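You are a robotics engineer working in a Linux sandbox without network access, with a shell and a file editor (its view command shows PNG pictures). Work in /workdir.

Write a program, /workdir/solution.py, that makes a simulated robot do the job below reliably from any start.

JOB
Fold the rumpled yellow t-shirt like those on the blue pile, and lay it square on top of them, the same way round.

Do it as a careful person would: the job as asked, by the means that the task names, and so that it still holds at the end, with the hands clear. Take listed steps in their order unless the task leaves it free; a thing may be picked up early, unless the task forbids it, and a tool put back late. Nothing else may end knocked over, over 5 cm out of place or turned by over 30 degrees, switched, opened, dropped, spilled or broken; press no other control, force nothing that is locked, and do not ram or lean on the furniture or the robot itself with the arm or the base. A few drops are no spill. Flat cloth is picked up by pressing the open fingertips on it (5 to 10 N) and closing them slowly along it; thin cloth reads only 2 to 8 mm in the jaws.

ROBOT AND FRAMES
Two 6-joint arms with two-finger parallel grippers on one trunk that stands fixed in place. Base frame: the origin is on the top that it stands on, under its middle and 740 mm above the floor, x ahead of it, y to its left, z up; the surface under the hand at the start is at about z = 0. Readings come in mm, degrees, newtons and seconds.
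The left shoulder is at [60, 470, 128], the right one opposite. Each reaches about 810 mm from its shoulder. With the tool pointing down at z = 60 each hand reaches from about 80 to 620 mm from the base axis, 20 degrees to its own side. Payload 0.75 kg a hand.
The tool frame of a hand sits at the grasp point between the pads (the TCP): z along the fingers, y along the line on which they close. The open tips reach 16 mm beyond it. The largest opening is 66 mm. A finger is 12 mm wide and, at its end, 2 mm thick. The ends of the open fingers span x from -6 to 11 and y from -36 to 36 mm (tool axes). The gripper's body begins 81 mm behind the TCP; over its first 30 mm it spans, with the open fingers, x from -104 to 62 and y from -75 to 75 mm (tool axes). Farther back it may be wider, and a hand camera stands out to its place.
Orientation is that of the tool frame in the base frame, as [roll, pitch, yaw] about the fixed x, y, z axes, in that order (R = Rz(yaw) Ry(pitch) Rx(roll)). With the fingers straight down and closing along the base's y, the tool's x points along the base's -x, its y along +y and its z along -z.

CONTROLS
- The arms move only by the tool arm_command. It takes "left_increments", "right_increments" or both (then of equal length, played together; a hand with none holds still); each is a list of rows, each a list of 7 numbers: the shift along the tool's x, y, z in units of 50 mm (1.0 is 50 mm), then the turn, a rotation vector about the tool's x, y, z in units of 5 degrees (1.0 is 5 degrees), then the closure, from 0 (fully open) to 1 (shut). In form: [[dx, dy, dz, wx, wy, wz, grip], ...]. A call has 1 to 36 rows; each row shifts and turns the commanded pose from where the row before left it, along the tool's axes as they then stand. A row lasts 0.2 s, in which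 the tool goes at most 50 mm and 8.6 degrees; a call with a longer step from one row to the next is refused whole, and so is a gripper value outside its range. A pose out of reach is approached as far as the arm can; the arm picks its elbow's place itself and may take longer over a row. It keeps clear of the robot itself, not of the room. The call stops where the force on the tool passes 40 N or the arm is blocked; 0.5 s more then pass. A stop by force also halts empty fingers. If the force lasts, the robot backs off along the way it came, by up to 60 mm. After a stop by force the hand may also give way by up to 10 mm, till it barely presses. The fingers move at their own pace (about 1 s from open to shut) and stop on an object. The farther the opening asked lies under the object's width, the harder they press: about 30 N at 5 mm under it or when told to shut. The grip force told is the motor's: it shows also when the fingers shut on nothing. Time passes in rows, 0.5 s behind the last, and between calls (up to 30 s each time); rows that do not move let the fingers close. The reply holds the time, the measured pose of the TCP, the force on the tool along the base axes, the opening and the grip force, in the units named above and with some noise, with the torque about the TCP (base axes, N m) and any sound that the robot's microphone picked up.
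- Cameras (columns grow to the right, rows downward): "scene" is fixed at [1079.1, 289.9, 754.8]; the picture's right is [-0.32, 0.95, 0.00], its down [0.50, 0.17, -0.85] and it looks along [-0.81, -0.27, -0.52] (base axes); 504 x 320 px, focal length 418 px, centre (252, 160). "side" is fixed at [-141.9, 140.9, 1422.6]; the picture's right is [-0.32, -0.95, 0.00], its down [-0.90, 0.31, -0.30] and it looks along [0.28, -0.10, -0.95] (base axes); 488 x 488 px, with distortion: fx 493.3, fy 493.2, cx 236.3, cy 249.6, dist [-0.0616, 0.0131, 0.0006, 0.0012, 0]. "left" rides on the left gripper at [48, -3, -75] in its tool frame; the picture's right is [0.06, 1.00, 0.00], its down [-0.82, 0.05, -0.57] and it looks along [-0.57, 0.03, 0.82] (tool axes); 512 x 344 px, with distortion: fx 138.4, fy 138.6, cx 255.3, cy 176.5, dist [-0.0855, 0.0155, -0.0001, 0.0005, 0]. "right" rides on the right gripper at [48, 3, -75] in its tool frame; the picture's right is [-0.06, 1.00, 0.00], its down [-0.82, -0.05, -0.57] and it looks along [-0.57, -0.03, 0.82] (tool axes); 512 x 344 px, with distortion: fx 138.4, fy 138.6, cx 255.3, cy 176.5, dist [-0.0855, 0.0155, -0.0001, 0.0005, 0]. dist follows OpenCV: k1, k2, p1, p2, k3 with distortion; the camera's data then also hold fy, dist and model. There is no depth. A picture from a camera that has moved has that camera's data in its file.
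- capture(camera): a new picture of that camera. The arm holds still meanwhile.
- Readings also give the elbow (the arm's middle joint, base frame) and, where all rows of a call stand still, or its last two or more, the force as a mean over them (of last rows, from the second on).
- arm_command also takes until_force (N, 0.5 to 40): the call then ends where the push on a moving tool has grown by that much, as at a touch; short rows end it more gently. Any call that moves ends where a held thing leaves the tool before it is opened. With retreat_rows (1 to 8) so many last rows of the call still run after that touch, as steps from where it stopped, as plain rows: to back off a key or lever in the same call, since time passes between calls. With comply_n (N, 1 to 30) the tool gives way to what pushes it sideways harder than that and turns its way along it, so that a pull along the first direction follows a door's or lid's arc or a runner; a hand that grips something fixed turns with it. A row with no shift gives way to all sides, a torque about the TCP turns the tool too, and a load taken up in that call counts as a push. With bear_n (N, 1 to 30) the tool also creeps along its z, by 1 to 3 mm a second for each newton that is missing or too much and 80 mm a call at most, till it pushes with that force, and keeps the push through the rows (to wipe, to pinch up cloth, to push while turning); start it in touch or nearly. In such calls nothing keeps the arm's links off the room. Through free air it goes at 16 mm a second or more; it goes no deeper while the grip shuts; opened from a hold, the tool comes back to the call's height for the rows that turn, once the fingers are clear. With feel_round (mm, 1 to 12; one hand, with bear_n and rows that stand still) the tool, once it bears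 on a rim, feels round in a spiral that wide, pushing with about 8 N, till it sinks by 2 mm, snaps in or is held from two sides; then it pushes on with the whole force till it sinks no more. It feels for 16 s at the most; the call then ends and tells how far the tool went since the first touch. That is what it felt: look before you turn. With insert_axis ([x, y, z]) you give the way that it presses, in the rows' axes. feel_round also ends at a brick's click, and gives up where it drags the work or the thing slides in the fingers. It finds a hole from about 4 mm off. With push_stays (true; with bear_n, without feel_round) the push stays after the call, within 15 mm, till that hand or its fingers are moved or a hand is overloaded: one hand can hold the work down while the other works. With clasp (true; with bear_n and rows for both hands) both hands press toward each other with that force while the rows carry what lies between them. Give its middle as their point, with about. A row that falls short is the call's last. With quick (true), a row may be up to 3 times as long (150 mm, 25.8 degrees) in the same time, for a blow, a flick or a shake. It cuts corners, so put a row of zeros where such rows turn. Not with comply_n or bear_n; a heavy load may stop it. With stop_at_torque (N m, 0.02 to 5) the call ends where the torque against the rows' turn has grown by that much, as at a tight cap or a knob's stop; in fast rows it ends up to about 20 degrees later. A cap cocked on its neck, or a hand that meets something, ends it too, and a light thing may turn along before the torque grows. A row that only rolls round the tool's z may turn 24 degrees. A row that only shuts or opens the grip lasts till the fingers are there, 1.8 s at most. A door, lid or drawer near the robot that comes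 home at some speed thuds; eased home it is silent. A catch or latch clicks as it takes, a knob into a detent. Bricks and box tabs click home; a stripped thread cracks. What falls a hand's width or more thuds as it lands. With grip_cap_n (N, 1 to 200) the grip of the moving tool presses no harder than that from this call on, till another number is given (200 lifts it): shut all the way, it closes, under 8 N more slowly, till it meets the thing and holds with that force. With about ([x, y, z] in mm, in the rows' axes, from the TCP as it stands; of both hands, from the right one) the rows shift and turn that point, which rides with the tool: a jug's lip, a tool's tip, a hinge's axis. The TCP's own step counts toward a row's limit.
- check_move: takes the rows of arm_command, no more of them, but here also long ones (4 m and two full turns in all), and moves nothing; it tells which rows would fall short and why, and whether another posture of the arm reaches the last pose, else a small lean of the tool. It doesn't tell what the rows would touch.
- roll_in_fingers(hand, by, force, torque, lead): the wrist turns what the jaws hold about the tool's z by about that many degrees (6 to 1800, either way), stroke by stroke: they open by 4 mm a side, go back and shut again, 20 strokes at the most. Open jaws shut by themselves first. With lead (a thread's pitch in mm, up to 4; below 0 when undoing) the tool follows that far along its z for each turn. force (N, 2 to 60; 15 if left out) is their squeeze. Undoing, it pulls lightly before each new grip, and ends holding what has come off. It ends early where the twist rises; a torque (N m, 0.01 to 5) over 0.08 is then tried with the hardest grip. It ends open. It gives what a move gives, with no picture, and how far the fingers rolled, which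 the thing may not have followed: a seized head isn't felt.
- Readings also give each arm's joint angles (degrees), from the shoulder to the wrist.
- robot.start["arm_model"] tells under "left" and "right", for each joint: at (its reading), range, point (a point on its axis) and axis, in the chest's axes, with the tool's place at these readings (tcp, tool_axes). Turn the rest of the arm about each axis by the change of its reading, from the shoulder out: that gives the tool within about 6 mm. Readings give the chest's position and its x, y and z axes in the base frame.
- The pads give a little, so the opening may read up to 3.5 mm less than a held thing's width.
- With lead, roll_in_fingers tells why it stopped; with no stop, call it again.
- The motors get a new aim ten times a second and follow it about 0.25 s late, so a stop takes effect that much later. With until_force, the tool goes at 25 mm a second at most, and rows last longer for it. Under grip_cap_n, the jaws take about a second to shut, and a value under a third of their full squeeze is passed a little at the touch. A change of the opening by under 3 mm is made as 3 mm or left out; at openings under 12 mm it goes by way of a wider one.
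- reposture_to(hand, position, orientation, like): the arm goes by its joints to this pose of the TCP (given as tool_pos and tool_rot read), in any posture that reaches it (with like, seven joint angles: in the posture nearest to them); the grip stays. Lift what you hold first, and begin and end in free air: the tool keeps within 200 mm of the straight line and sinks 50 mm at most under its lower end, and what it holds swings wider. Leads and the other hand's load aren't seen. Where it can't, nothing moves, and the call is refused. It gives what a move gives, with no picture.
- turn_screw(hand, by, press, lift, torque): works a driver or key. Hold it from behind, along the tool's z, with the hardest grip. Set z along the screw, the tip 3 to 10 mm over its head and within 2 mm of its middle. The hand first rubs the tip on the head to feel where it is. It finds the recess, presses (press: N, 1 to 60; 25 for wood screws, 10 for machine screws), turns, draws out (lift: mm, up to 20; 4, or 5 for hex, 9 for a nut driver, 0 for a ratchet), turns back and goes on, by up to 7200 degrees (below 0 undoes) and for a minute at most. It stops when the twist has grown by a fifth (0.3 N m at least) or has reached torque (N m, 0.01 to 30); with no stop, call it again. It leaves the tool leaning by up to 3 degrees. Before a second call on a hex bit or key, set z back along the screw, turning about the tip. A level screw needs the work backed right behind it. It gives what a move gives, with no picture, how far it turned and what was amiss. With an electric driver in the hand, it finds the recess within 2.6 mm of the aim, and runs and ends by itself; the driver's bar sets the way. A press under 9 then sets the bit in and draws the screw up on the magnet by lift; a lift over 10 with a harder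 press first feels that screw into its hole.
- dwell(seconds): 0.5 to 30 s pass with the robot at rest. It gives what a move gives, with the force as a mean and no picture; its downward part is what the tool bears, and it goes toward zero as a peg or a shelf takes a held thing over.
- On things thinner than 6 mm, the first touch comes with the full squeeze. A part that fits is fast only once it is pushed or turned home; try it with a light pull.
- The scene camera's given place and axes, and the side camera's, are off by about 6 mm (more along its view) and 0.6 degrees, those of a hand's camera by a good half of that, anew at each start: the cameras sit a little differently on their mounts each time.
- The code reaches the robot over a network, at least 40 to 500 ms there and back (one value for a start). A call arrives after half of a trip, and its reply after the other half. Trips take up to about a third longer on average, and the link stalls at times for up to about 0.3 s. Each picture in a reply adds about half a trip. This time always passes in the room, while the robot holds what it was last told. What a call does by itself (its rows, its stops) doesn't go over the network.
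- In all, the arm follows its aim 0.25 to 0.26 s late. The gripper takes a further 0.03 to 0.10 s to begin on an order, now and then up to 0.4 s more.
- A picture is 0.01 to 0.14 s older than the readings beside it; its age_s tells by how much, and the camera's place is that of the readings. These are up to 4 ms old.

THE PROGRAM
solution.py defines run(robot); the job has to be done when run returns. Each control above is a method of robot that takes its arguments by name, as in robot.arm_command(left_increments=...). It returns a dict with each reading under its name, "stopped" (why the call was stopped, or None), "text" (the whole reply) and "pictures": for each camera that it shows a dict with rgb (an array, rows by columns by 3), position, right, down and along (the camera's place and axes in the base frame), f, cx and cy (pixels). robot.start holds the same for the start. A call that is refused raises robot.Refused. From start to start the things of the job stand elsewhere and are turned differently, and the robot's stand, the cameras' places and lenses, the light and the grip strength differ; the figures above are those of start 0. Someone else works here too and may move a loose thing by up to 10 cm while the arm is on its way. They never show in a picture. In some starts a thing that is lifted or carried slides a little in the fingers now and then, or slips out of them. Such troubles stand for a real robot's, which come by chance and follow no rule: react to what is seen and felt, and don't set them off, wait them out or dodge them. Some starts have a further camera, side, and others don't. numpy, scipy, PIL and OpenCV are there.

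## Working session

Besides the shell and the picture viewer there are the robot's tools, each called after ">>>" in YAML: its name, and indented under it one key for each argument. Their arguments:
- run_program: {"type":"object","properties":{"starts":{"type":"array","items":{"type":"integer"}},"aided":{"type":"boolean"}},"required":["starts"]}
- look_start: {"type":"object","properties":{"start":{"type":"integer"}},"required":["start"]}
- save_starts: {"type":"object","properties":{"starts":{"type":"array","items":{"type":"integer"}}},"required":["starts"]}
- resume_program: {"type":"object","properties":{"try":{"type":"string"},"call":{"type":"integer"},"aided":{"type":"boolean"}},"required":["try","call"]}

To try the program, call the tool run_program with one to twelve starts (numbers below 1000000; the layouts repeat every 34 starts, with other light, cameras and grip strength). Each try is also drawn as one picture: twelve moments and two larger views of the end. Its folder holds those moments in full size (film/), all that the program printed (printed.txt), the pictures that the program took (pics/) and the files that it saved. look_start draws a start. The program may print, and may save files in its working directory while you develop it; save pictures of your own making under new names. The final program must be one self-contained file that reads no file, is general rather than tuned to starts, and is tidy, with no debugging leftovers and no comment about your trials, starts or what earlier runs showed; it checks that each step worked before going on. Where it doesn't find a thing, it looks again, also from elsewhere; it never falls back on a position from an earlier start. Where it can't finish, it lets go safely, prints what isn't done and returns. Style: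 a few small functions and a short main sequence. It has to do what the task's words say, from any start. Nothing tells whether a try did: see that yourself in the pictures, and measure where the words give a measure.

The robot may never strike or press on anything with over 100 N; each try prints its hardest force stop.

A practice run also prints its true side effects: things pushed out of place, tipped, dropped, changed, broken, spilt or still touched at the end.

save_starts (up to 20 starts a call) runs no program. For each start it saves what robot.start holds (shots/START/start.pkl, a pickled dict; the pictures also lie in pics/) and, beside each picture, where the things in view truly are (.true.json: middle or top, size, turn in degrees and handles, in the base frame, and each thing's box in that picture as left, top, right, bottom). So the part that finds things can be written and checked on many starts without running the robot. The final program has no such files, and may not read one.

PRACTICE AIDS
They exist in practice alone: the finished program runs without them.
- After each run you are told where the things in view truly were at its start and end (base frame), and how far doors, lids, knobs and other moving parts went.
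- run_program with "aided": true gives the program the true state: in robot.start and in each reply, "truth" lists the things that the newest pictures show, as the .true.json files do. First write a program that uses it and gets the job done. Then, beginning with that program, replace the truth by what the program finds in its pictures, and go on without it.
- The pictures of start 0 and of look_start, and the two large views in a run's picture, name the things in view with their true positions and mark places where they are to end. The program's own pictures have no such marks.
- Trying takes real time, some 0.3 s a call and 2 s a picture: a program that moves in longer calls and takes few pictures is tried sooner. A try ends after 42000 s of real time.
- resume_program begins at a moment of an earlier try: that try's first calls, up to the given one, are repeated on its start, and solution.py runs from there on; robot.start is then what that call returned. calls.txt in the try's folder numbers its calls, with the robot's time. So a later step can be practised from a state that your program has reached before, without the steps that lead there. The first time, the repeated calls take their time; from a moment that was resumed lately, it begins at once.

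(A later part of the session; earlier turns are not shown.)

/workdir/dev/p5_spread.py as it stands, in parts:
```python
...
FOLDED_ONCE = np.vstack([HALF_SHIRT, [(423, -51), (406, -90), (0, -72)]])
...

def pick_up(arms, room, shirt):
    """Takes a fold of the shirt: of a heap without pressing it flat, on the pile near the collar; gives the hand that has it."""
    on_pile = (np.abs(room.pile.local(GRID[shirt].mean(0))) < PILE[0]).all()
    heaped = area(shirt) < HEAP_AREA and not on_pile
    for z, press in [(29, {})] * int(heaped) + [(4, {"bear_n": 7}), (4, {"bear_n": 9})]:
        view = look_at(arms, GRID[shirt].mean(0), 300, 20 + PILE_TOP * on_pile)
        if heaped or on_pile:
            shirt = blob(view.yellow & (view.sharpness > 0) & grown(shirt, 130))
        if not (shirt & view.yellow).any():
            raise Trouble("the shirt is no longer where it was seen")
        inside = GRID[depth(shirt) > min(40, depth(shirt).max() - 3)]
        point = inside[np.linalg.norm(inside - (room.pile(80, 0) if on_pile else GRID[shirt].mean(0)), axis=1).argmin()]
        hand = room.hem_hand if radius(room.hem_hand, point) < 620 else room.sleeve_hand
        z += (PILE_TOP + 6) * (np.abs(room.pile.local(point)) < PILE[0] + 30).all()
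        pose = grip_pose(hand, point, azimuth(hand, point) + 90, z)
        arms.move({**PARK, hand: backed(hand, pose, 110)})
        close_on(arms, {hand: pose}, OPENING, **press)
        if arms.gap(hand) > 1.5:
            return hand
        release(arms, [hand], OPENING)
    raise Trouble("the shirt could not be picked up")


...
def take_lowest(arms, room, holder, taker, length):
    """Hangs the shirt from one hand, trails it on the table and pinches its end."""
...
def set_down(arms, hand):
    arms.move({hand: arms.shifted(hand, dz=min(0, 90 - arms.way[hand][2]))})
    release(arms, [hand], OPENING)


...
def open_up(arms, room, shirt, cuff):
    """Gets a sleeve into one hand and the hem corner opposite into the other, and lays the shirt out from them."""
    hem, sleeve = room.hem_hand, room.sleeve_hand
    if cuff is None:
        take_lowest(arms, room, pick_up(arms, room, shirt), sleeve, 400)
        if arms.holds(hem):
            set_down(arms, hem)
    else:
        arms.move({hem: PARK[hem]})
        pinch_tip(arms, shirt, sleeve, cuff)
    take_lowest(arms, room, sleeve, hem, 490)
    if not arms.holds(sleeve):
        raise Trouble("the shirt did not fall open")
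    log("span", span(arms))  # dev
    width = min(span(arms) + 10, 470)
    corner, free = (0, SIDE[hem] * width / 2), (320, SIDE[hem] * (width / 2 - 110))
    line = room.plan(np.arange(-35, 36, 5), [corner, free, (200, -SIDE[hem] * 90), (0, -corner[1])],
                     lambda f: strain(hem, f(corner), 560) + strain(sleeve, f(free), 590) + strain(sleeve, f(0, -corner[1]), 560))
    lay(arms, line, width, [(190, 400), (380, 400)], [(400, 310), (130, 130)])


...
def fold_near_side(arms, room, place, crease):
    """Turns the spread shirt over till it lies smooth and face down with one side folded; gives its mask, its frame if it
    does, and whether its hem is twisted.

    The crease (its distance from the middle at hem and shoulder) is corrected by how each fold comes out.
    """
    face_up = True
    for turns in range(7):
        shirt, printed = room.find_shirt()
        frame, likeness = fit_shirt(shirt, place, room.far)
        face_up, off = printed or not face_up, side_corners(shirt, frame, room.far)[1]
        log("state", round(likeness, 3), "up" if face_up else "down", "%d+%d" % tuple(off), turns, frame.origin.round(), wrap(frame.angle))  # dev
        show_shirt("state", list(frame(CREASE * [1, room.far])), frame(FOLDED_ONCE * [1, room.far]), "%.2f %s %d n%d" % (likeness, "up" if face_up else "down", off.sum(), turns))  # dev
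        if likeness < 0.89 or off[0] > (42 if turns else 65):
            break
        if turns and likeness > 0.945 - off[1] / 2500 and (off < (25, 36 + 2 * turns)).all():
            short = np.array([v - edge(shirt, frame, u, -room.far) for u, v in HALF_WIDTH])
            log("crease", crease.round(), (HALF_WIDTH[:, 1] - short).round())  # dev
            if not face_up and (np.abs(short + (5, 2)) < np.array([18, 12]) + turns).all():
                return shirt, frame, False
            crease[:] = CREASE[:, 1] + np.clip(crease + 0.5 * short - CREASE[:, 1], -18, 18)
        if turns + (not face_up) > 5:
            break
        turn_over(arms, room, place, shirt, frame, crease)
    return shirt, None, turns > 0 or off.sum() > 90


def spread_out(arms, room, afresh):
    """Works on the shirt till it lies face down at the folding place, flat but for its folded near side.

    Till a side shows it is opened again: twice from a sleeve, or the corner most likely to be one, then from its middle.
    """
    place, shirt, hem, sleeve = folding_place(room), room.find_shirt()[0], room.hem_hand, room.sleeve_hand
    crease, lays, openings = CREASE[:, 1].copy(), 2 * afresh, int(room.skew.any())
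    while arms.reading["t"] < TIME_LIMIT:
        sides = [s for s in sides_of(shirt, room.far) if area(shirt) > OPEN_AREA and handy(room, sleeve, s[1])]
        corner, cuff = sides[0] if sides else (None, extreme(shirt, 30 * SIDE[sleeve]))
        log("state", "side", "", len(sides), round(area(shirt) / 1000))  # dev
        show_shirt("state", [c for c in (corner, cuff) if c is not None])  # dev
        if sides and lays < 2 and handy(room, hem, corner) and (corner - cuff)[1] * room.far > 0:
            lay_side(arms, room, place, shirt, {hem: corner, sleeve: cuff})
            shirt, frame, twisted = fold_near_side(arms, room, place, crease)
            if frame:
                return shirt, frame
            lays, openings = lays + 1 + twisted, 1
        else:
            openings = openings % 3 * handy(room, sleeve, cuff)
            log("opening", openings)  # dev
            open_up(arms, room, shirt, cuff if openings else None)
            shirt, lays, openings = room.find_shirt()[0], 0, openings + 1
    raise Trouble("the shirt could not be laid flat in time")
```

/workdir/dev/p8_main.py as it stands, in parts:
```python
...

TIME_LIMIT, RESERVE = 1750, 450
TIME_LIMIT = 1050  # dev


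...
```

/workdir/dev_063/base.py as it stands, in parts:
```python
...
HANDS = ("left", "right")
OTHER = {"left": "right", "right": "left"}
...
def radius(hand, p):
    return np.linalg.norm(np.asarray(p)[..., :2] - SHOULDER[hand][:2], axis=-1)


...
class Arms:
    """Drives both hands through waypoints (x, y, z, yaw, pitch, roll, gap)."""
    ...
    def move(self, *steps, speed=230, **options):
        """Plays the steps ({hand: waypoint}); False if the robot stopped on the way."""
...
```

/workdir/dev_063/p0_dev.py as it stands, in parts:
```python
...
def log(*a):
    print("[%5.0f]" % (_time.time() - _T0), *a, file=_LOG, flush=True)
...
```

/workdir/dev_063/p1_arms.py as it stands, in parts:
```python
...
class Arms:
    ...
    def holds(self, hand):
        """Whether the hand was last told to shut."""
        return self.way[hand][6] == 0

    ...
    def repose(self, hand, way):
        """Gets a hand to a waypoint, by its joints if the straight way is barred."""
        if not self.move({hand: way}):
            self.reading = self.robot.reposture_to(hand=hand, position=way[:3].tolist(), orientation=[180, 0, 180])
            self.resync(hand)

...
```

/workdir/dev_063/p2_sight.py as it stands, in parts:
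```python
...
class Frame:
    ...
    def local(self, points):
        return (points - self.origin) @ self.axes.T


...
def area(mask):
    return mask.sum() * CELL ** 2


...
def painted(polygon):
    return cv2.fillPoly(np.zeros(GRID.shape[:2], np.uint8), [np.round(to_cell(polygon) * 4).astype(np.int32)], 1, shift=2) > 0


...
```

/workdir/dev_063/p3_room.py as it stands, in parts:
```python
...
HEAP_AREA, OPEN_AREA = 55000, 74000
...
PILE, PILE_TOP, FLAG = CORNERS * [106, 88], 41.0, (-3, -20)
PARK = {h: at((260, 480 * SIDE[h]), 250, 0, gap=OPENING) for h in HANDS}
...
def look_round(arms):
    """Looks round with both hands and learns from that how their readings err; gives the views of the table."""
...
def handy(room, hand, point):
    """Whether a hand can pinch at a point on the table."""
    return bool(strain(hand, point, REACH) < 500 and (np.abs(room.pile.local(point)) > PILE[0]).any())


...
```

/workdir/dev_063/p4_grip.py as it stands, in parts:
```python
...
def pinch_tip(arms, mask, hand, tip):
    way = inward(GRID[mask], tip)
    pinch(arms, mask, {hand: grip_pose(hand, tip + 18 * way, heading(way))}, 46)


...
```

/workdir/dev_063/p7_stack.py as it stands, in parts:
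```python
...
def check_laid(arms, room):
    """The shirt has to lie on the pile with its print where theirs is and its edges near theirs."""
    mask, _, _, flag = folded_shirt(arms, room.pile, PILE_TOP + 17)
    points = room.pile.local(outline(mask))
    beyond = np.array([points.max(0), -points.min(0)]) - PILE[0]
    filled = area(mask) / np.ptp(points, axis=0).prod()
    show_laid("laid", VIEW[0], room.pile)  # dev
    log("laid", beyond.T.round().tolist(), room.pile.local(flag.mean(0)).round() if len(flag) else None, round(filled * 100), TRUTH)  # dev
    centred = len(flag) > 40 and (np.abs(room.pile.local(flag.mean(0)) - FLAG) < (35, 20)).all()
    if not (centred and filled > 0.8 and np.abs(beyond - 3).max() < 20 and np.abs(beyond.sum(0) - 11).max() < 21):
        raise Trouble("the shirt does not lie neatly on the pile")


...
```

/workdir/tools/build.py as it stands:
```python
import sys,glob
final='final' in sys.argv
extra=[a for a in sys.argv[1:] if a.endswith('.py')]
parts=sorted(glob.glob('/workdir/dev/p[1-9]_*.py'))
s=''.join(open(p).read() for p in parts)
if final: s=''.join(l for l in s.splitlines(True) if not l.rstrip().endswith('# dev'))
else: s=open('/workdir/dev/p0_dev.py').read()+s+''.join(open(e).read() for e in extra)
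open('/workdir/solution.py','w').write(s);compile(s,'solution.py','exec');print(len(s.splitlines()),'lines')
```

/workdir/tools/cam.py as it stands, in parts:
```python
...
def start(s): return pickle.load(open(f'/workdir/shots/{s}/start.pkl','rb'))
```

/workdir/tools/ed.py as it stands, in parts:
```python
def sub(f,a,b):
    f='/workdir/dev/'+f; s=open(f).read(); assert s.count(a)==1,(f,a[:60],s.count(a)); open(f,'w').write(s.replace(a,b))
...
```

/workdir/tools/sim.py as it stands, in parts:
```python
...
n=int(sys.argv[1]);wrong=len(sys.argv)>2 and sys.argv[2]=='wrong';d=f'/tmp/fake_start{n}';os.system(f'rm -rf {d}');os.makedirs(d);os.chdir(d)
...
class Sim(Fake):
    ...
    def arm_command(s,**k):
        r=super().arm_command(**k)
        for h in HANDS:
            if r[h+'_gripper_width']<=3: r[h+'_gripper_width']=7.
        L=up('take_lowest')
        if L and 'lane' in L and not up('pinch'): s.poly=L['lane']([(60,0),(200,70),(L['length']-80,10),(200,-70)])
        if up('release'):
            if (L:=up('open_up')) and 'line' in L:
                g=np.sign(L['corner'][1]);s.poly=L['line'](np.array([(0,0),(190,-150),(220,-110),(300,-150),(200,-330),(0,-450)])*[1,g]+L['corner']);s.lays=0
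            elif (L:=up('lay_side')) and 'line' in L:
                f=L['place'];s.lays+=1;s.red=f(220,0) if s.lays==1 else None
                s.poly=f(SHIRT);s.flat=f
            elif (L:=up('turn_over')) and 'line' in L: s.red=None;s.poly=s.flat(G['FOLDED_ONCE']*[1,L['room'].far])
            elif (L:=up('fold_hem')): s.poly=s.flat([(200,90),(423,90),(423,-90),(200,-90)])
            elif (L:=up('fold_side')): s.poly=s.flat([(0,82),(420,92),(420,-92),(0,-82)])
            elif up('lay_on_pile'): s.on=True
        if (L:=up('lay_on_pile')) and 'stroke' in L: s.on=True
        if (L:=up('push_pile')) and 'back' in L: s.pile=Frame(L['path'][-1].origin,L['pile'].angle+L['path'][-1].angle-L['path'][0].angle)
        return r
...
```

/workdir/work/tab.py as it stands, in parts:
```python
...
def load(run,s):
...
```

View /workdir/view/a.png

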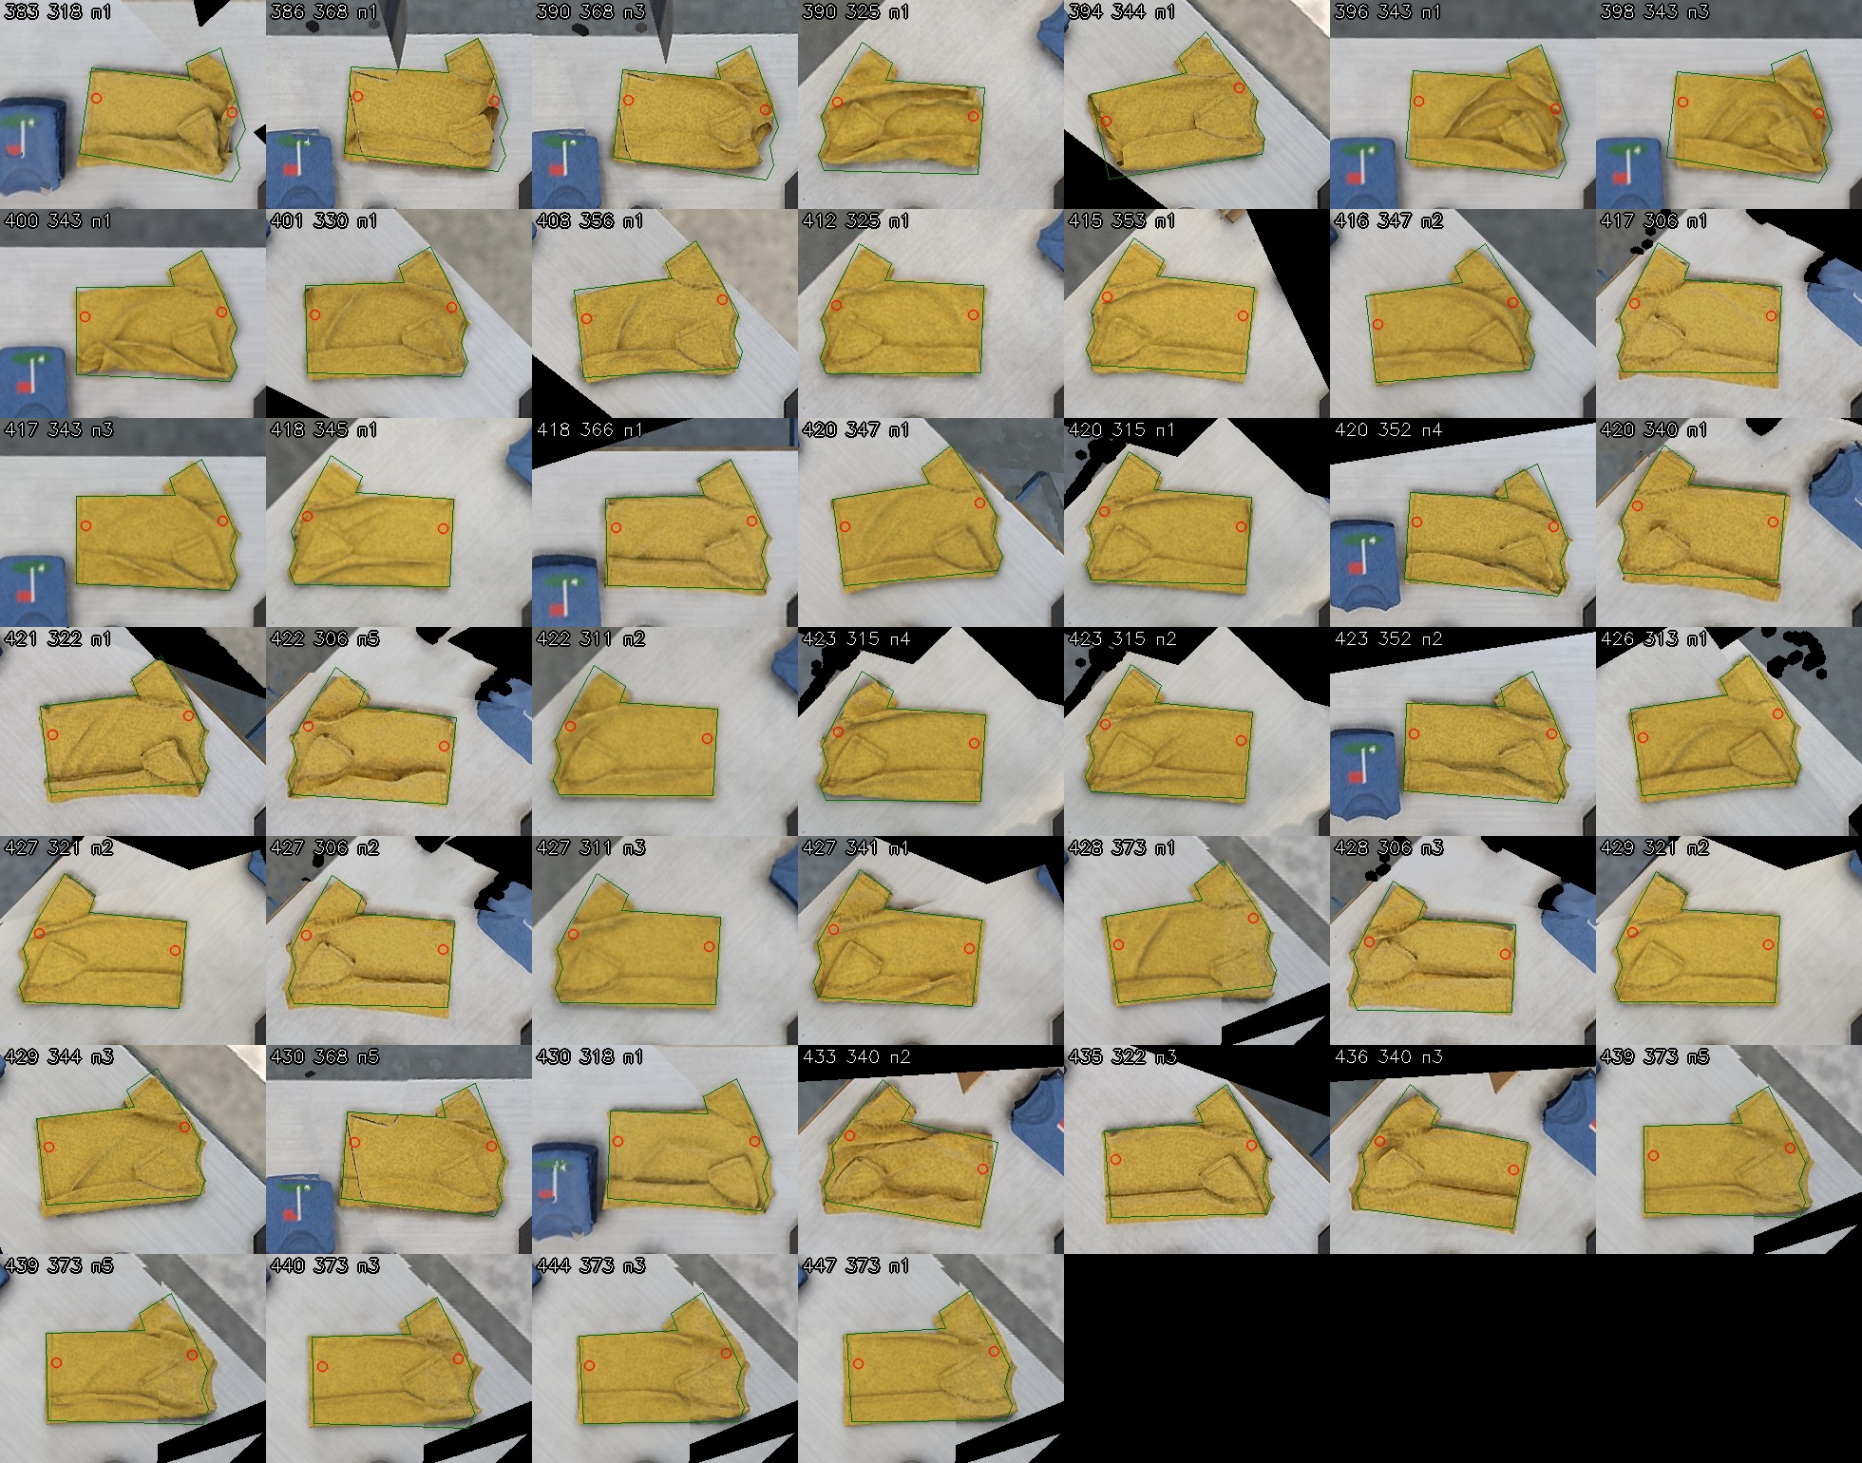

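```bash
cd /workdir; python - <<'E'
import sys; sys.path.insert(0,'tools')
from ed import *
f='p5_spread.py'
sub(f,'''        if turns and likeness > 0.945 - off[1] / 2500 and (off < (25, 36 + 2 * turns)).all():''',
'''        missing = area(painted(frame(np.maximum(FOLDED_ONCE, (0, -60)) * [1, room.far])) & ~shirt)
        log("missing", missing)  # dev
        if turns and missing < 3100 + 20 * off[1] and (off < (25, 36 + 2 * turns)).all():''')
sub(f,'(np.abs(short + (5, 2)) < np.array([18, 12]) + turns).all()','(np.abs(short + (5, 1)) < np.array([18, 14]) + turns).all()')
sub(f,'def pick_up(arms, room, shirt):','def pick_up(arms, room, shirt, preferred):')
sub(f,'hand = room.hem_hand if radius(room.hem_hand, point) < 620 else room.sleeve_hand','hand = preferred if radius(preferred, point) < 620 else OTHER[preferred]')
sub(f,'''    """Gets a sleeve into one hand and the hem corner opposite into the other, and lays the shirt out from them."""
    hem, sleeve = room.hem_hand, room.sleeve_hand
    if cuff is None:
        take_lowest(arms, room, pick_up(arms, room, shirt), sleeve, 400)
        if arms.holds(hem):
            set_down(arms, hem)
    else:
        arms.move({hem: PARK[hem]})
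        pinch_tip(arms, shirt, sleeve, cuff)
    take_lowest(arms, room, sleeve, hem, 490)
    if not arms.holds(sleeve):
''','''    """Gets a sleeve into one hand and the hem corner opposite into the other, and lays the shirt out from them.

    Hung from either, the shirt has the other lowest; an open shirt hung from its middle has the hem lowest.
    """
    hem, sleeve = room.hem_hand, room.sleeve_hand
    first, second = (hem, sleeve) if cuff is None and area(shirt) > OPEN_AREA else (sleeve, hem)
    if cuff is None:
        take_lowest(arms, room, pick_up(arms, room, shirt, second), first, 400)
        if arms.holds(second):
            set_down(arms, second)
    else:
        arms.move({hem: PARK[hem]})
        pinch_tip(arms, shirt, sleeve, cuff)
    take_lowest(arms, room, first, second, 490)
    if not arms.holds(first):
''')
sub(f,'''    Till a side shows it is opened again: twice from a sleeve, or the corner most likely to be one, then from its middle.
''','''    Till a side shows the right way round it is opened again: from a sleeve, or the corner most likely to be one,
    and from its middle every third time or where it lies the wrong way round.
''')
sub(f,'''        if sides and lays < 2 and handy(room, hem, corner) and (corner - cuff)[1] * room.far > 0:''',
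'''        wrong_way = bool(sides) and (corner - cuff)[1] * room.far < 15
        if sides and not wrong_way and lays < 2 and handy(room, hem, corner):''')
sub(f,'openings = openings % 3 * handy(room, sleeve, cuff)','openings = openings % 3 if handy(room, sleeve, cuff) and not wrong_way else 0')
f='p7_stack.py'
sub(f,'''(np.abs(room.pile.local(flag.mean(0)) - FLAG) < (35, 20)).all()''','''(np.abs(room.pile.local(flag.mean(0)) - points.mean(0) - FLAG) < (35, 20)).all()''')
sub(f,'np.abs(beyond - 3).max() < 20','np.abs(beyond - 4).max() < 21')
sub('p8_main.py','TIME_LIMIT, RESERVE = 1750, 450\nTIME_LIMIT = 1050  # dev\n','TIME_LIMIT, RESERVE = 2000, 700\n')
E
python tools/build.py; python tools/sim.py 0 | tail -2
cat > tools/swap.py <<'E'
import sys,re
src=open('/workdir/tools/sim.py').read()
src=src.replace("g=np.sign(L['corner'][1]);s.poly=L['line'](np.array([(0,0),(190,-150),(220,-110),(300,-150),(200,-330),(0,-450)])*[1,g]+L['corner']);s.lays=0",
 "k=-1 if L['first']==L['sleeve'] else 1;g=np.sign(L['corner'][1])*k;s.poly=L['line'](np.array([(0,0),(190,-150),(220,-110),(300,-150),(230,-350),(0,-470)])*[1,g]+np.array(L['corner'])*k);s.lays=0")
exec(src)
E
for n in 0 1 4 12 26 33; do python tools/swap.py $n | grep -E "plan|opening|TROUBLE|t=|state side|Not|span" | tr '\n' ';' | cut -c1-700; echo; done
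```

```text
1366 lines
The shirt is folded and lies on the pile.
0 t=274
 plan [ 212.5 -175. ] 85 268; state side  0 27; opening 0; plan [237.5  62.5] -90 88; plan [262.5 -62.5] 90 199; span 440.1740164356975; plan [75. 50.] 10 310; state side  1 85; opening 0; plan [237.5 -62.5] 90 88; plan [262.5  62.5] -90 199; span 437.8489632697484; plan [75. 50.] 10 305; state side  1 85;0 t=338;

 plan [ 212.5 -175. ] 85 268; state side  0 27; opening 0; plan [237.5  62.5] -90 88; plan [262.5 -62.5] 90 199; span 440.1740164356975; plan [75. 50.] 10 310; state side  1 85; opening 0; plan [237.5 -62.5] 90 88; plan [262.5  62.5] -90 199; span 437.8489632697484; plan [75. 50.] 10 305; state side  1 85;1 t=340;

 plan [212.5 187.5] -85 371; state side  0 27; opening 0; plan [237.5 -62.5] 90 88; plan [262.5  62.5] -90 199; span 437.8489632697484; plan [ 75. -50.] -10 305; state side  1 85; opening 0; plan [237.5  62.5] -90 88; plan [262.5 -62.5] 90 199; span 440.1740164356975; plan [ 75. -50.] -10 310; state side  1 84;4 t=334;

 plan [237.5 100. ] -90 1155; state side  0 27; opening 0; plan [ 475.  -262.5] -90 1; plan [262.5  50. ] -90 676; span 437.8489632697484; plan [ 237.5 -287.5] 5 141; state side  1 85; opening 0; plan [225.   37.5] -90 412; plan [300.  -87.5] 60 4814; span 436.83840822327625; plan [ 237.5 -287.5] 5 142; state side  1 85;12 t=315;

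 plan [225. 100.] -90 1020; state side  0 27; opening 0; plan [ 387.5 -125. ] -90 20; plan [262.5  50. ] -90 460; span 437.8489632697484; plan [ 200. -300.] 15 534; state side  1 85; opening 0; plan [225.  50.] -90 316; plan [275.  -62.5] 75 1339; span 438.518806735587; plan [ 200. -300.] 15 534; state side  1 85;26 t=315;

 plan [212.5 187.5] -85 371; state side  0 27; opening 0; plan [237.5 -62.5] 90 88; plan [262.5  62.5] -90 199; span 437.8489632697484; plan [ 75. -50.] -10 305; state side  1 85; opening 0; plan [237.5  62.5] -90 88; plan [262.5 -62.5] 90 199; span 440.1740164356975; plan [ 75. -50.] -10 310; state side  1 85;33 t=335;
```

```bash
cd /workdir; rm -rf dev_064; cp -r dev dev_064; python tools/build.py final; python - <<'E'
import ast,re
s=open('solution.py').read();t=ast.parse(s)
names=[n.name for n in ast.walk(t) if isinstance(n,(ast.FunctionDef,ast.ClassDef))]+[x.id for n in t.body if isinstance(n,ast.Assign) for x in ast.walk(n.targets[0]) if isinstance(x,ast.Name)]
print('unused',[n for n in names if len(re.findall(r'\b'+n+r'\b',s))<2])
import builtins,symtable
G={};exec(s,G)
def walk(tb):
    for sy in tb.get_symbols():
        if sy.is_global() and sy.is_referenced() and sy.get_name() not in G and not hasattr(builtins,sy.get_name()): print('undefined',sy.get_name(),tb.get_name())
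    for c in tb.get_children(): walk(c)
walk(symtable.symtable(s,'s','exec'))
for f in ast.walk(t):
    if isinstance(f,ast.FunctionDef):
        st={x.id for x in ast.walk(f) if isinstance(x,ast.Name) and isinstance(x.ctx,ast.Store)}|{a.arg for a in f.args.args}
        ld={x.id for x in ast.walk(f) if isinstance(x,ast.Name) and isinstance(x.ctx,ast.Load)}
        u=[x for x in st-ld if x not in('_','self')]
        if u: print(f.name,u)
print(max(map(len,s.split('\n'))),sum(len(l)>130 for l in s.split('\n')))
E
grep -n -iE "dev|log\(|truth|open\(|imwrite|START\b" solution.py | cut -c1-120; python tools/sim.py 4 2>&1| tail -3; python tools/swap.py 3 2>&1 | tail -3; cp solution.py final_064.py
```

```text
1258 lines
unused ['run', '__call__']
undefined h top
163 17
140:        self.robot, self.reading = robot, robot.start
439:    window = np.pad(reference, room)[rows.start:rows.stop + 2 * room, columns.start:columns.stop + 2 * room]
513:        grain = cv2.cornerMinEigenVal(cv2.GaussianBlur(np.log(view.light + 0.03), (0, 0), 1.6), 11)
546:        self.cameras = [c for c in ("side", "scene") if c in arms.robot.start["pictures"]]
1002:    start = dict(arms.way)
1005:        return {h: at(start[h][:2] + share * travel + beyond * unit(travel), max(20 + 0.4 * beyond, rise * np.linal
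1041:    start, travels = dict(arms.way), dict(zip(hands, np.subtract(goals, corners)))
1042:    drive(arms, *({h: leaning(at(start[h][:2] + share * travels[h], z, start[h][3]), toward[h], 10) for h in HANDS}
1153:    turn, start = wrap(room.pile.angle + 180 - packet.angle), dict(arms.way)
1159:            place = frame(0, 1.06 * across) + (1 - share) * (start[h] - grips[h])[:2] + share * errors[h]
grep: log.txt: No such file or directory
The shirt is folded and lies on the pile.
4 t=273
grep: log.txt: No such file or directory
The shirt is folded and lies on the pile.
3 t=310
```

>>> run_program:
  starts: [410,416,420,417,422,429,426,430,435,433,437,439]

```text
start 410: the program ran to its end; ended at 633 s after 264 calls; force stops 0; side effects: none; picture: runs/064_start410/film.png
truly, at the start (base frame, mm): yellow t-shirt middle [143.0, -123.0, 28.0], its own corners (two of the hem, then the upper outer ends) [[81.0, -143.0, 2.0], [153.0, -200.0, 2.0], [194.0, -205.0, 1.0], [60.0, -79.0, 1.0]], the middle of its top edge [237.0, -84.0, 2.0], 20% lying open; folded blue t-shirt middle [485.0, -441.0, 31.0], turned -44.0 degrees; folded blue t-shirt middle [491.0, -447.0, 10.0], turned -46.0 degrees
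truly, at the end (base frame, mm): yellow t-shirt middle [470.0, -437.0, 56.0], its own corners (two of the hem, then the upper outer ends) [[518.0, -323.0, 46.0], [576.0, -407.0, 50.0], [469.0, -376.0, 60.0], [516.0, -446.0, 51.0]], the middle of its top edge [549.0, -363.0, 54.0], 26% lying open; folded blue t-shirt middle [476.0, -433.0, 31.0], turned -46.0 degrees; folded blue t-shirt middle [480.0, -438.0, 10.0], turned -47.0 degrees
The shirt is folded and lies on the pile.

start 416: the program ran to its end; ended at 304 s after 165 calls; force stops 0; side effects: none; picture: runs/064_start416/film.png
truly, at the start (base frame, mm): yellow t-shirt middle [236.0, 33.0, 28.0], its own corners (two of the hem, then the upper outer ends) [[262.0, -27.0, 2.0], [311.0, 50.0, 2.0], [313.0, 91.0, 1.0], [200.0, -53.0, 1.0]], the middle of its top edge [188.0, 123.0, 2.0], 20% lying open; folded blue t-shirt middle [512.0, 414.0, 31.0], turned 46.0 degrees; folded blue t-shirt middle [518.0, 420.0, 10.0], turned 44.0 degrees
truly, at the end (base frame, mm): yellow t-shirt middle [526.0, 413.0, 50.0], its own corners (two of the hem, then the upper outer ends) [[407.0, 410.0, 48.0], [525.0, 528.0, 28.0], [460.0, 422.0, 47.0], [503.0, 483.0, 53.0]], the middle of its top edge [446.0, 505.0, 42.0], 31% lying open; sale sign middle [332.0, 658.0, 71.0], turned 45.0 degrees; folded blue t-shirt middle [508.0, 400.0, 31.0], turned 48.0 degrees; folded blue t-shirt middle [507.0, 406.0, 10.0], turned 47.0 degrees
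The shirt is folded and lies on the pile.

start 420: the program ran to its end; ended at 570 s after 277 calls; force stops 0; side effects: none; picture: runs/064_start420/film.png
truly, at the start (base frame, mm): yellow t-shirt middle [222.0, -190.0, 28.0], its own corners (two of the hem, then the upper outer ends) [[282.0, -216.0, 2.0], [266.0, -126.0, 2.0], [240.0, -95.0, 1.0], [254.0, -277.0, 1.0]], the middle of its top edge [126.0, -155.0, 2.0], 20% lying open; folded blue t-shirt middle [219.0, 205.0, 31.0], turned 91.0 degrees; folded blue t-shirt middle [220.0, 213.0, 10.0], turned 89.0 degrees
truly, at the end (base frame, mm): yellow t-shirt middle [214.0, 213.0, 56.0], its own corners (two of the hem, then the upper outer ends) [[134.0, 178.0, 48.0], [127.0, 276.0, 47.0], [162.0, 180.0, 52.0], [165.0, 253.0, 67.0]], the middle of its top edge [105.0, 220.0, 44.0], 26% lying open; folded blue t-shirt middle [213.0, 204.0, 31.0], turned 89.0 degrees; folded blue t-shirt middle [211.0, 208.0, 10.0], turned 89.0 degrees
The shirt is folded and lies on the pile.

start 417: the program ran to its end; ended at 2074 s after 924 calls; force stops 0; side effects: none; picture: runs/064_start417/film.png
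truly, at the start (base frame, mm): yellow t-shirt middle [180.0, -195.0, 28.0], its own corners (two of the hem, then the upper outer ends) [[125.0, -229.0, 2.0], [208.0, -267.0, 2.0], [249.0, -263.0, 1.0], [90.0, -171.0, 1.0]], the middle of its top edge [263.0, -135.0, 2.0], 21% lying open; folded blue t-shirt middle [485.0, -441.0, 31.0], turned -44.0 degrees; folded blue t-shirt middle [491.0, -448.0, 10.0], turned -46.0 degrees
truly, at the end (base frame, mm): yellow t-shirt middle [158.0, 75.0, 6.0], its own corners (two of the hem, then the upper outer ends) [[264.0, 118.0, 15.0], [45.0, 287.0, 10.0], [319.0, 225.0, 1.0], [95.0, -183.0, 24.0]], the middle of its top edge [281.0, -30.0, 2.0], 61% lying open; folded blue t-shirt middle [478.0, -435.0, 31.0], turned -45.0 degrees; folded blue t-shirt middle [480.0, -437.0, 10.0], turned -46.0 degrees
Not done: the shirt could not be laid flat in time.

start 422: the program crashed; ended at 18 s after 26 calls; force stops 0; side effects: none; picture: runs/064_start422/film.png
truly, at the start (base frame, mm): yellow t-shirt middle [230.0, 131.0, 28.0], its own corners (two of the hem, then the upper outer ends) [[238.0, 66.0, 2.0], [307.0, 127.0, 2.0], [320.0, 166.0, 1.0], [172.0, 58.0, 1.0]], the middle of its top edge [209.0, 231.0, 2.0], 21% lying open; folded blue t-shirt middle [512.0, 414.0, 31.0], turned 46.0 degrees; folded blue t-shirt middle [518.0, 420.0, 10.0], turned 44.0 degrees; sale sign middle [332.0, 658.0, 71.0], turned 45.0 degrees
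truly, at the end (base frame, mm): yellow t-shirt middle [230.0, 131.0, 28.0], its own corners (two of the hem, then the upper outer ends) [[238.0, 66.0, 2.0], [307.0, 127.0, 2.0], [320.0, 166.0, 1.0], [172.0, 58.0, 1.0]], the middle of its top edge [209.0, 231.0, 2.0], 21% lying open; folded blue t-shirt middle [512.0, 414.0, 31.0], turned 46.0 degrees; folded blue t-shirt middle [518.0, 420.0, 10.0], turned 44.0 degrees; sale sign middle [332.0, 658.0, 71.0], turned 45.0 degrees
solution.py:384: RuntimeWarning: invalid value encountered in divide
  return np.degrees((np.cross(base, a) * b).sum(1) / np.linalg.norm(np.c_[np.cross(base, a), np.cross(base, b)], axis=1))
Traceback (most recent call last):
  File "solution.py", line 1246, in run
    room = room or Room(arms)
                   ~~~~^^^^^^
  File "solution.py", line 547, in __init__
    views = [look(arms, c, 0) for c in self.cameras] + look_round(arms)
                                                       ~~~~~~~~~~^^^^^^
  File "solution.py", line 502, in look_round
    errors = calibrate(pictures[h])
  File "solution.py", line 391, in calibrate
    errors = least_squares(misfit, errors, args=(tolerance,)).x
             ~~~~~~~~~~~~~^^^^^^^^^^^^^^^^^^^^^^^^^^^^^^^^^^^
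ValueError: Residuals are not finite in the initial point.

start 429: the program ran to its end; ended at 381 s after 196 calls; force stops 0; side effects: none; picture: runs/064_start429/film.png
truly, at the start (base frame, mm): yellow t-shirt middle [157.0, -238.0, 28.0], its own corners (two of the hem, then the upper outer ends) [[222.0, -250.0, 2.0], [185.0, -166.0, 2.0], [152.0, -142.0, 1.0], [209.0, -316.0, 1.0]], the middle of its top edge [56.0, -228.0, 2.0], 20% lying open
truly, at the end (base frame, mm): yellow t-shirt middle [130.0, 209.0, 54.0], its own corners (two of the hem, then the upper outer ends) [[35.0, 177.0, 53.0], [29.0, 258.0, 47.0], [86.0, 157.0, 51.0], [87.0, 247.0, 60.0]], the middle of its top edge [21.0, 193.0, 45.0], 28% lying open; folded blue t-shirt middle [128.0, 210.0, 31.0], turned 91.0 degrees; folded blue t-shirt middle [119.0, 215.0, 10.0], turned 89.0 degrees
The shirt is folded and lies on the pile.

start 426: the program ran to its end; ended at 389 s after 180 calls; force stops 0; side effects: none; picture: runs/064_start426/film.png
truly, at the start (base frame, mm): yellow t-shirt middle [203.0, -151.0, 28.0], its own corners (two of the hem, then the upper outer ends) [[138.0, -156.0, 2.0], [195.0, -228.0, 2.0], [233.0, -243.0, 1.0], [133.0, -89.0, 1.0]], the middle of its top edge [303.0, -135.0, 2.0], 20% lying open; folded blue t-shirt middle [485.0, -441.0, 31.0], turned -44.0 degrees; folded blue t-shirt middle [491.0, -448.0, 10.0], turned -46.0 degrees
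truly, at the end (base frame, mm): yellow t-shirt middle [490.0, -446.0, 53.0], its own corners (two of the hem, then the upper outer ends) [[532.0, -347.0, 49.0], [603.0, -421.0, 47.0], [496.0, -377.0, 55.0], [543.0, -422.0, 48.0]], the middle of its top edge [578.0, -381.0, 43.0], 28% lying open; folded blue t-shirt middle [490.0, -445.0, 31.0], turned -50.0 degrees; folded blue t-shirt middle [488.0, -443.0, 10.0], turned -49.0 degrees
The shirt is folded and lies on the pile.

start 430: the program ran to its end; ended at 326 s after 167 calls; force stops 0; side effects: none; picture: runs/064_start430/film.png
truly, at the start (base frame, mm): yellow t-shirt middle [184.0, 76.0, 28.0], its own corners (two of the hem, then the upper outer ends) [[207.0, 15.0, 2.0], [260.0, 90.0, 2.0], [263.0, 131.0, 1.0], [145.0, -9.0, 1.0]], the middle of its top edge [140.0, 168.0, 2.0], 21% lying open; folded blue t-shirt middle [512.0, 414.0, 31.0], turned 46.0 degrees; folded blue t-shirt middle [518.0, 420.0, 10.0], turned 44.0 degrees; sale sign middle [332.0, 658.0, 71.0], turned 45.0 degrees
truly, at the end (base frame, mm): yellow t-shirt middle [519.0, 412.0, 54.0], its own corners (two of the hem, then the upper outer ends) [[405.0, 436.0, 48.0], [488.0, 516.0, 48.0], [457.0, 425.0, 49.0], [503.0, 481.0, 61.0]], the middle of its top edge [441.0, 484.0, 42.0], 27% lying open; sale sign middle [332.0, 658.0, 71.0], turned 45.0 degrees; folded blue t-shirt middle [511.0, 392.0, 31.0], turned 46.0 degrees; folded blue t-shirt middle [507.0, 403.0, 10.0], turned 46.0 degrees
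The shirt is folded and lies on the pile.

start 435: the program ran to its end; ended at 556 s after 266 calls; force stops 0; side effects: none; picture: runs/064_start435/film.png
truly, at the start (base frame, mm): yellow t-shirt middle [144.0, -204.0, 28.0], its own corners (two of the hem, then the upper outer ends) [[197.0, -243.0, 2.0], [200.0, -151.0, 2.0], [181.0, -115.0, 1.0], [157.0, -297.0, 1.0]], the middle of its top edge [57.0, -151.0, 2.0], 21% lying open; folded blue t-shirt middle [119.0, 205.0, 31.0], turned 91.0 degrees; folded blue t-shirt middle [120.0, 213.0, 10.0], turned 89.0 degrees
truly, at the end (base frame, mm): yellow t-shirt middle [129.0, 214.0, 55.0], its own corners (two of the hem, then the upper outer ends) [[35.0, 161.0, 45.0], [40.0, 275.0, 54.0], [87.0, 173.0, 53.0], [70.0, 242.0, 58.0]], the middle of its top edge [17.0, 220.0, 43.0], 29% lying open; folded blue t-shirt middle [127.0, 207.0, 31.0], turned 89.0 degrees; folded blue t-shirt middle [114.0, 218.0, 10.0], turned 89.0 degrees
The shirt is folded and lies on the pile.

start 433: the program ran to its end; ended at 353 s after 180 calls; force stops 0; side effects: none; picture: runs/064_start433/film.png
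truly, at the start (base frame, mm): yellow t-shirt middle [193.0, -96.0, 28.0], its own corners (two of the hem, then the upper outer ends) [[133.0, -121.0, 2.0], [209.0, -172.0, 2.0], [250.0, -175.0, 1.0], [108.0, -59.0, 1.0]], the middle of its top edge [285.0, -51.0, 2.0], 20% lying open; folded blue t-shirt middle [485.0, -441.0, 31.0], turned -44.0 degrees; folded blue t-shirt middle [491.0, -448.0, 10.0], turned -46.0 degrees
truly, at the end (base frame, mm): yellow t-shirt middle [474.0, -433.0, 54.0], its own corners (two of the hem, then the upper outer ends) [[506.0, -329.0, 48.0], [578.0, -405.0, 43.0], [463.0, -362.0, 61.0], [536.0, -433.0, 52.0]], the middle of its top edge [561.0, -356.0, 43.0], 28% lying open; folded blue t-shirt middle [481.0, -426.0, 31.0], turned -45.0 degrees; folded blue t-shirt middle [482.0, -425.0, 10.0], turned -46.0 degrees
The shirt is folded and lies on the pile.

start 437: the program ran to its end; ended at 340 s after 160 calls; force stops 0; side effects: none; picture: runs/064_start437/film.png
truly, at the start (base frame, mm): yellow t-shirt middle [216.0, 54.0, 28.0], its own corners (two of the hem, then the upper outer ends) [[249.0, -3.0, 2.0], [290.0, 79.0, 2.0], [287.0, 120.0, 1.0], [190.0, -36.0, 1.0]], the middle of its top edge [159.0, 138.0, 2.0], 21% lying open; folded blue t-shirt middle [512.0, 414.0, 31.0], turned 46.0 degrees; folded blue t-shirt middle [518.0, 420.0, 10.0], turned 44.0 degrees
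truly, at the end (base frame, mm): yellow t-shirt middle [527.0, 417.0, 55.0], its own corners (two of the hem, then the upper outer ends) [[421.0, 446.0, 44.0], [504.0, 521.0, 47.0], [463.0, 421.0, 55.0], [515.0, 484.0, 68.0]], the middle of its top edge [453.0, 490.0, 43.0], 26% lying open; sale sign middle [332.0, 658.0, 71.0], turned 45.0 degrees; folded blue t-shirt middle [508.0, 401.0, 31.0], turned 45.0 degrees; folded blue t-shirt middle [508.0, 411.0, 10.0], turned 45.0 degrees
The shirt is folded and lies on the pile.

start 439: the program ran to its end; ended at 317 s after 158 calls; force stops 0; side effects: none; picture: runs/064_start439/film.png
truly, at the start (base frame, mm): yellow t-shirt middle [181.0, -208.0, 28.0], its own corners (two of the hem, then the upper outer ends) [[132.0, -250.0, 2.0], [220.0, -274.0, 2.0], [260.0, -264.0, 1.0], [88.0, -199.0, 1.0]], the middle of its top edge [253.0, -135.0, 2.0], 21% lying open; folded blue t-shirt middle [485.0, -441.0, 31.0], turned -44.0 degrees; folded blue t-shirt middle [491.0, -448.0, 10.0], turned -46.0 degrees
truly, at the end (base frame, mm): yellow t-shirt middle [470.0, -443.0, 55.0], its own corners (two of the hem, then the upper outer ends) [[515.0, -347.0, 49.0], [552.0, -427.0, 47.0], [484.0, -360.0, 59.0], [531.0, -447.0, 61.0]], the middle of its top edge [564.0, -367.0, 45.0], 28% lying open; folded blue t-shirt middle [480.0, -433.0, 31.0], turned -48.0 degrees; folded blue t-shirt middle [483.0, -435.0, 10.0], turned -48.0 degrees
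The shirt is folded and lies on the pile.
```

```bash
cd /workdir; ls runs/064_start410 runs/064_start410/film; ls runs/064_start410/pics | tail -8; tail -5 runs/064_start410/calls.txt
```

```text
runs/064_start410:
calls.txt
film
film.png
pics
printed.txt
solution.py

runs/064_start410/film:
00_0s.png
01_18s.png
02_53s.png
03_80s.png
04_108s.png
05_153s.png
06_196s.png
07_284s.png
08_341s.png
09_413s.png
10_575s.png
11_633s.png
292_right.json
292_right.png
294_right.json
294_right.png
301_right.json
301_right.png
307_right.json
307_right.png
260 624.8 s arm_command
261 627.2 s arm_command
262 629.9 s arm_command
263 630.4 s capture
264 632.9 s arm_command
```

```bash
cd /workdir; cat runs/064_start422/calls.txt | tr '\n' ';' | cut -c1-900; echo; python - <<'E'
import json,glob
for f in sorted(glob.glob('runs/064_start422/pics/*.json')):
    j=json.load(open(f)); print(f.split('/')[-1], j.get('position'), j.get('along'), j.get('age_s'))
print(list(j))
E
head -28 runs/064_start430/calls.txt | tr '\n' ';'
```

```text
1 0.1 s capture;2 0.6 s capture;3 5.0 s arm_command;4 5.2 s capture;5 5.5 s capture;6 6.8 s arm_command;7 7.1 s capture;8 7.5 s capture;9 8.5 s arm_command;10 8.8 s capture;11 9.2 s capture;12 10.4 s arm_command;13 10.7 s capture;14 11.0 s capture;15 12.3 s arm_command;16 12.5 s capture;17 12.9 s capture;18 13.9 s arm_command;19 14.2 s capture;20 14.5 s capture;21 15.6 s arm_command;22 15.9 s capture;23 16.2 s capture;24 17.6 s arm_command;25 17.9 s capture;26 18.2 s capture;

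000_left.json [277.5, 387.5, 370.3] [0.5596, 0.0404, -0.8278] 0.033
000_right.json [239.5, 3.8, 302.5] [0.5659, -0.0431, -0.8233] 0.02
000_scene.json [-55.6, 577.1, 714.4] [0.396, -0.627, -0.6708] 0.023
000_side.json [-13.5, 222.5, 1261.9] [0.185, -0.0399, -0.9819] 0.016
001_side.json [-13.5, 222.5, 1261.9] [0.185, -0.0399, -0.9819] 0.023
002_scene.json [-55.6, 577.1, 714.4] [0.396, -0.627, -0.6708] 0.035
004_left.json [304.0, 467.8, 418.2] [0.9638, 0.0331, -0.2646] 0.04
005_right.json [394.3, -468.9, 504.7] [0.8707, -0.0396, -0.4903] 0.022
008_left.json [308.2, 459.8, 406.5] [0.9815, 0.0113, -0.1912] 0.046
009_right.json [394.3, -468.9, 504.7] [0.8707, -0.0396, -0.4903] 0.034
011_left.json [296.2, 436.8, 398.3] [0.9868, -0.0758, -0.1433] 0.024
012_right.json [394.3, -468.8, 504.7] [0.8707, -0.0396, -0.4903] 0.028
014_left.json [281.6, 415.5, 402.6] [0.9733, -0.1769, -0.1456] 0.032
015_right.json [394.3, -468.8, 504.7] [0.8707, -0.0396, -0.4903] 0.024
018_left.json [264.2, 393.6, 398.7] [0.9693, -0.1749, -0.1732] 0.021
019_right.json [394.3, -468.8, 504.7] [0.8707, -0.0396, -0.4903] 0.045
021_left.json [270.7, 408.7, 390.2] [0.9382, -0.2623, -0.2254] 0.018
022_right.json [394.3, -468.8, 504.7] [0.8707, -0.0396, -0.4903] 0.033
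024_left.json [264.6, 402.9, 400.1] [0.9217, -0.2004, -0.3322] 0.013
025_right.json [394.3, -468.8, 504.7] [0.8707, -0.0396, -0.4903] 0.018
028_left.json [258.1, 385.9, 406.1] [0.8879, -0.28, -0.365] 0.029
029_right.json [394.3, -468.8, 504.7] [0.8707, -0.0396, -0.4903] 0.023
['position', 'right', 'down', 'along', 'f', 'cx', 'cy', 'fy', 'dist', 'model', 'age_s']
1 0.1 s capture;2 0.5 s capture;3 2.6 s arm_command;4 2.8 s capture;5 3.1 s capture;6 5.0 s arm_command;7 5.2 s capture;8 5.5 s capture;9 7.7 s arm_command;10 7.9 s capture;11 8.2 s capture;12 10.2 s arm_command;13 10.4 s capture;14 10.7 s capture;15 12.6 s arm_command;16 12.8 s capture;17 13.1 s capture;18 15.1 s arm_command;19 15.3 s capture;20 15.6 s capture;21 18.2 s arm_command;22 18.4 s capture;23 18.7 s capture;24 21.2 s arm_command;25 21.4 s capture;26 21.7 s capture;27 27.9 s arm_command;28 28.1 s capture;
```

View /workdir/runs/064_start422/film.png

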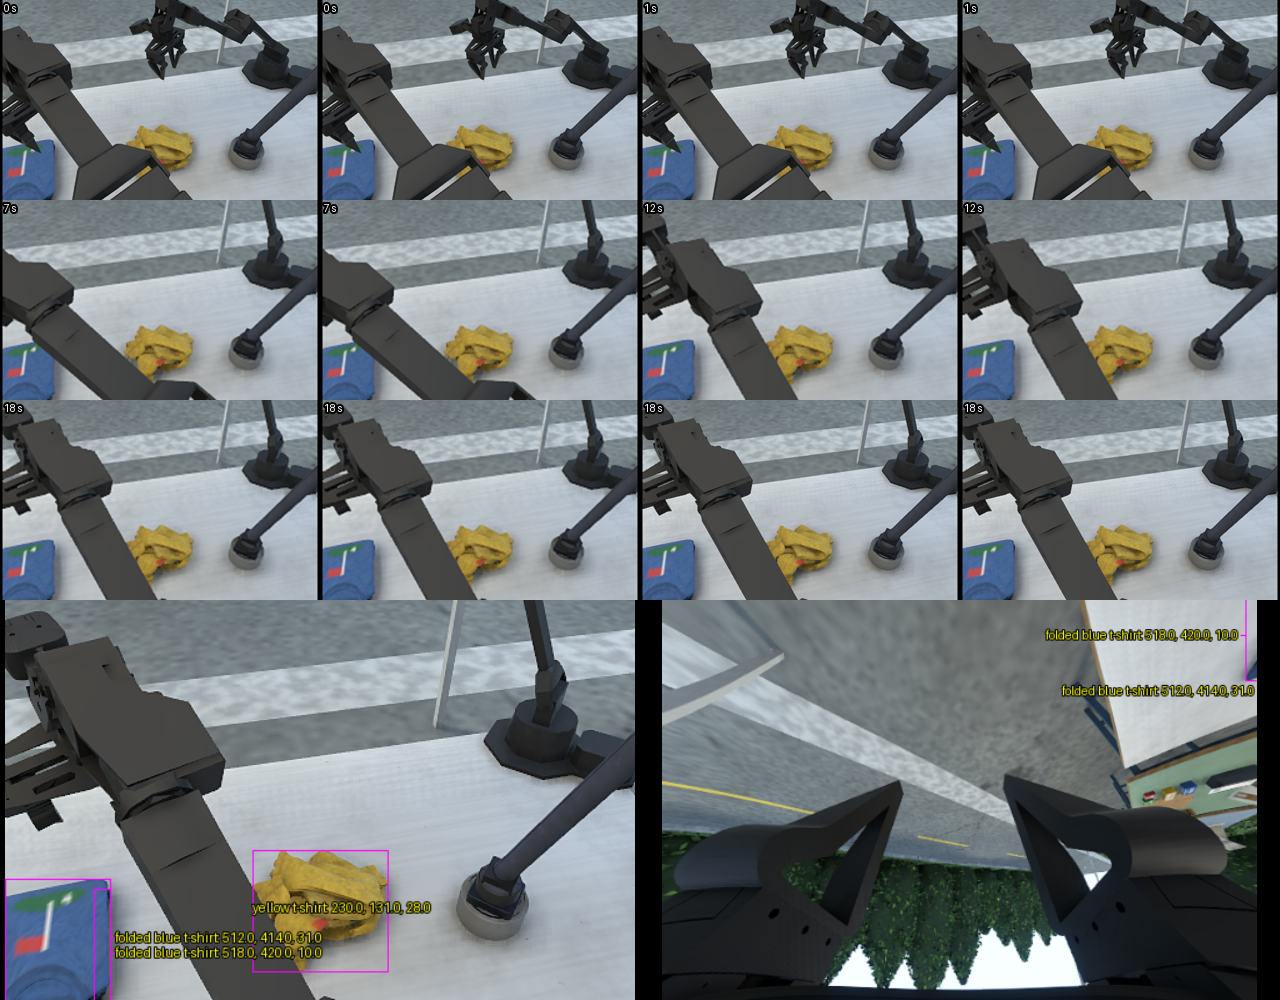

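```bash
cd /workdir; cat > dev/e65.py <<'E'

def run(robot):
    arms = Arms(robot); J = lambda: print([np.round(arms.reading[h + "_joint angles"]).tolist() for h in HANDS], [np.round(arms.reading[h + "_tool_pos"]).tolist() for h in HANDS], arms.reading.get("stopped"))
    J(); print([j["range"] for j in robot.start["arm_model"]["right"]["joints"]] if "joints" in robot.start["arm_model"]["right"] else robot.start["arm_model"]["right"])
    print(arms.move({"right": PARK["right"]})); J()
    arms.repose("right", PARK["right"]); J()
    print(arms.move(PARK)); J()
    look_round(arms); J()
E
python tools/build.py dev/e65.py
```

```text
1374 lines
```

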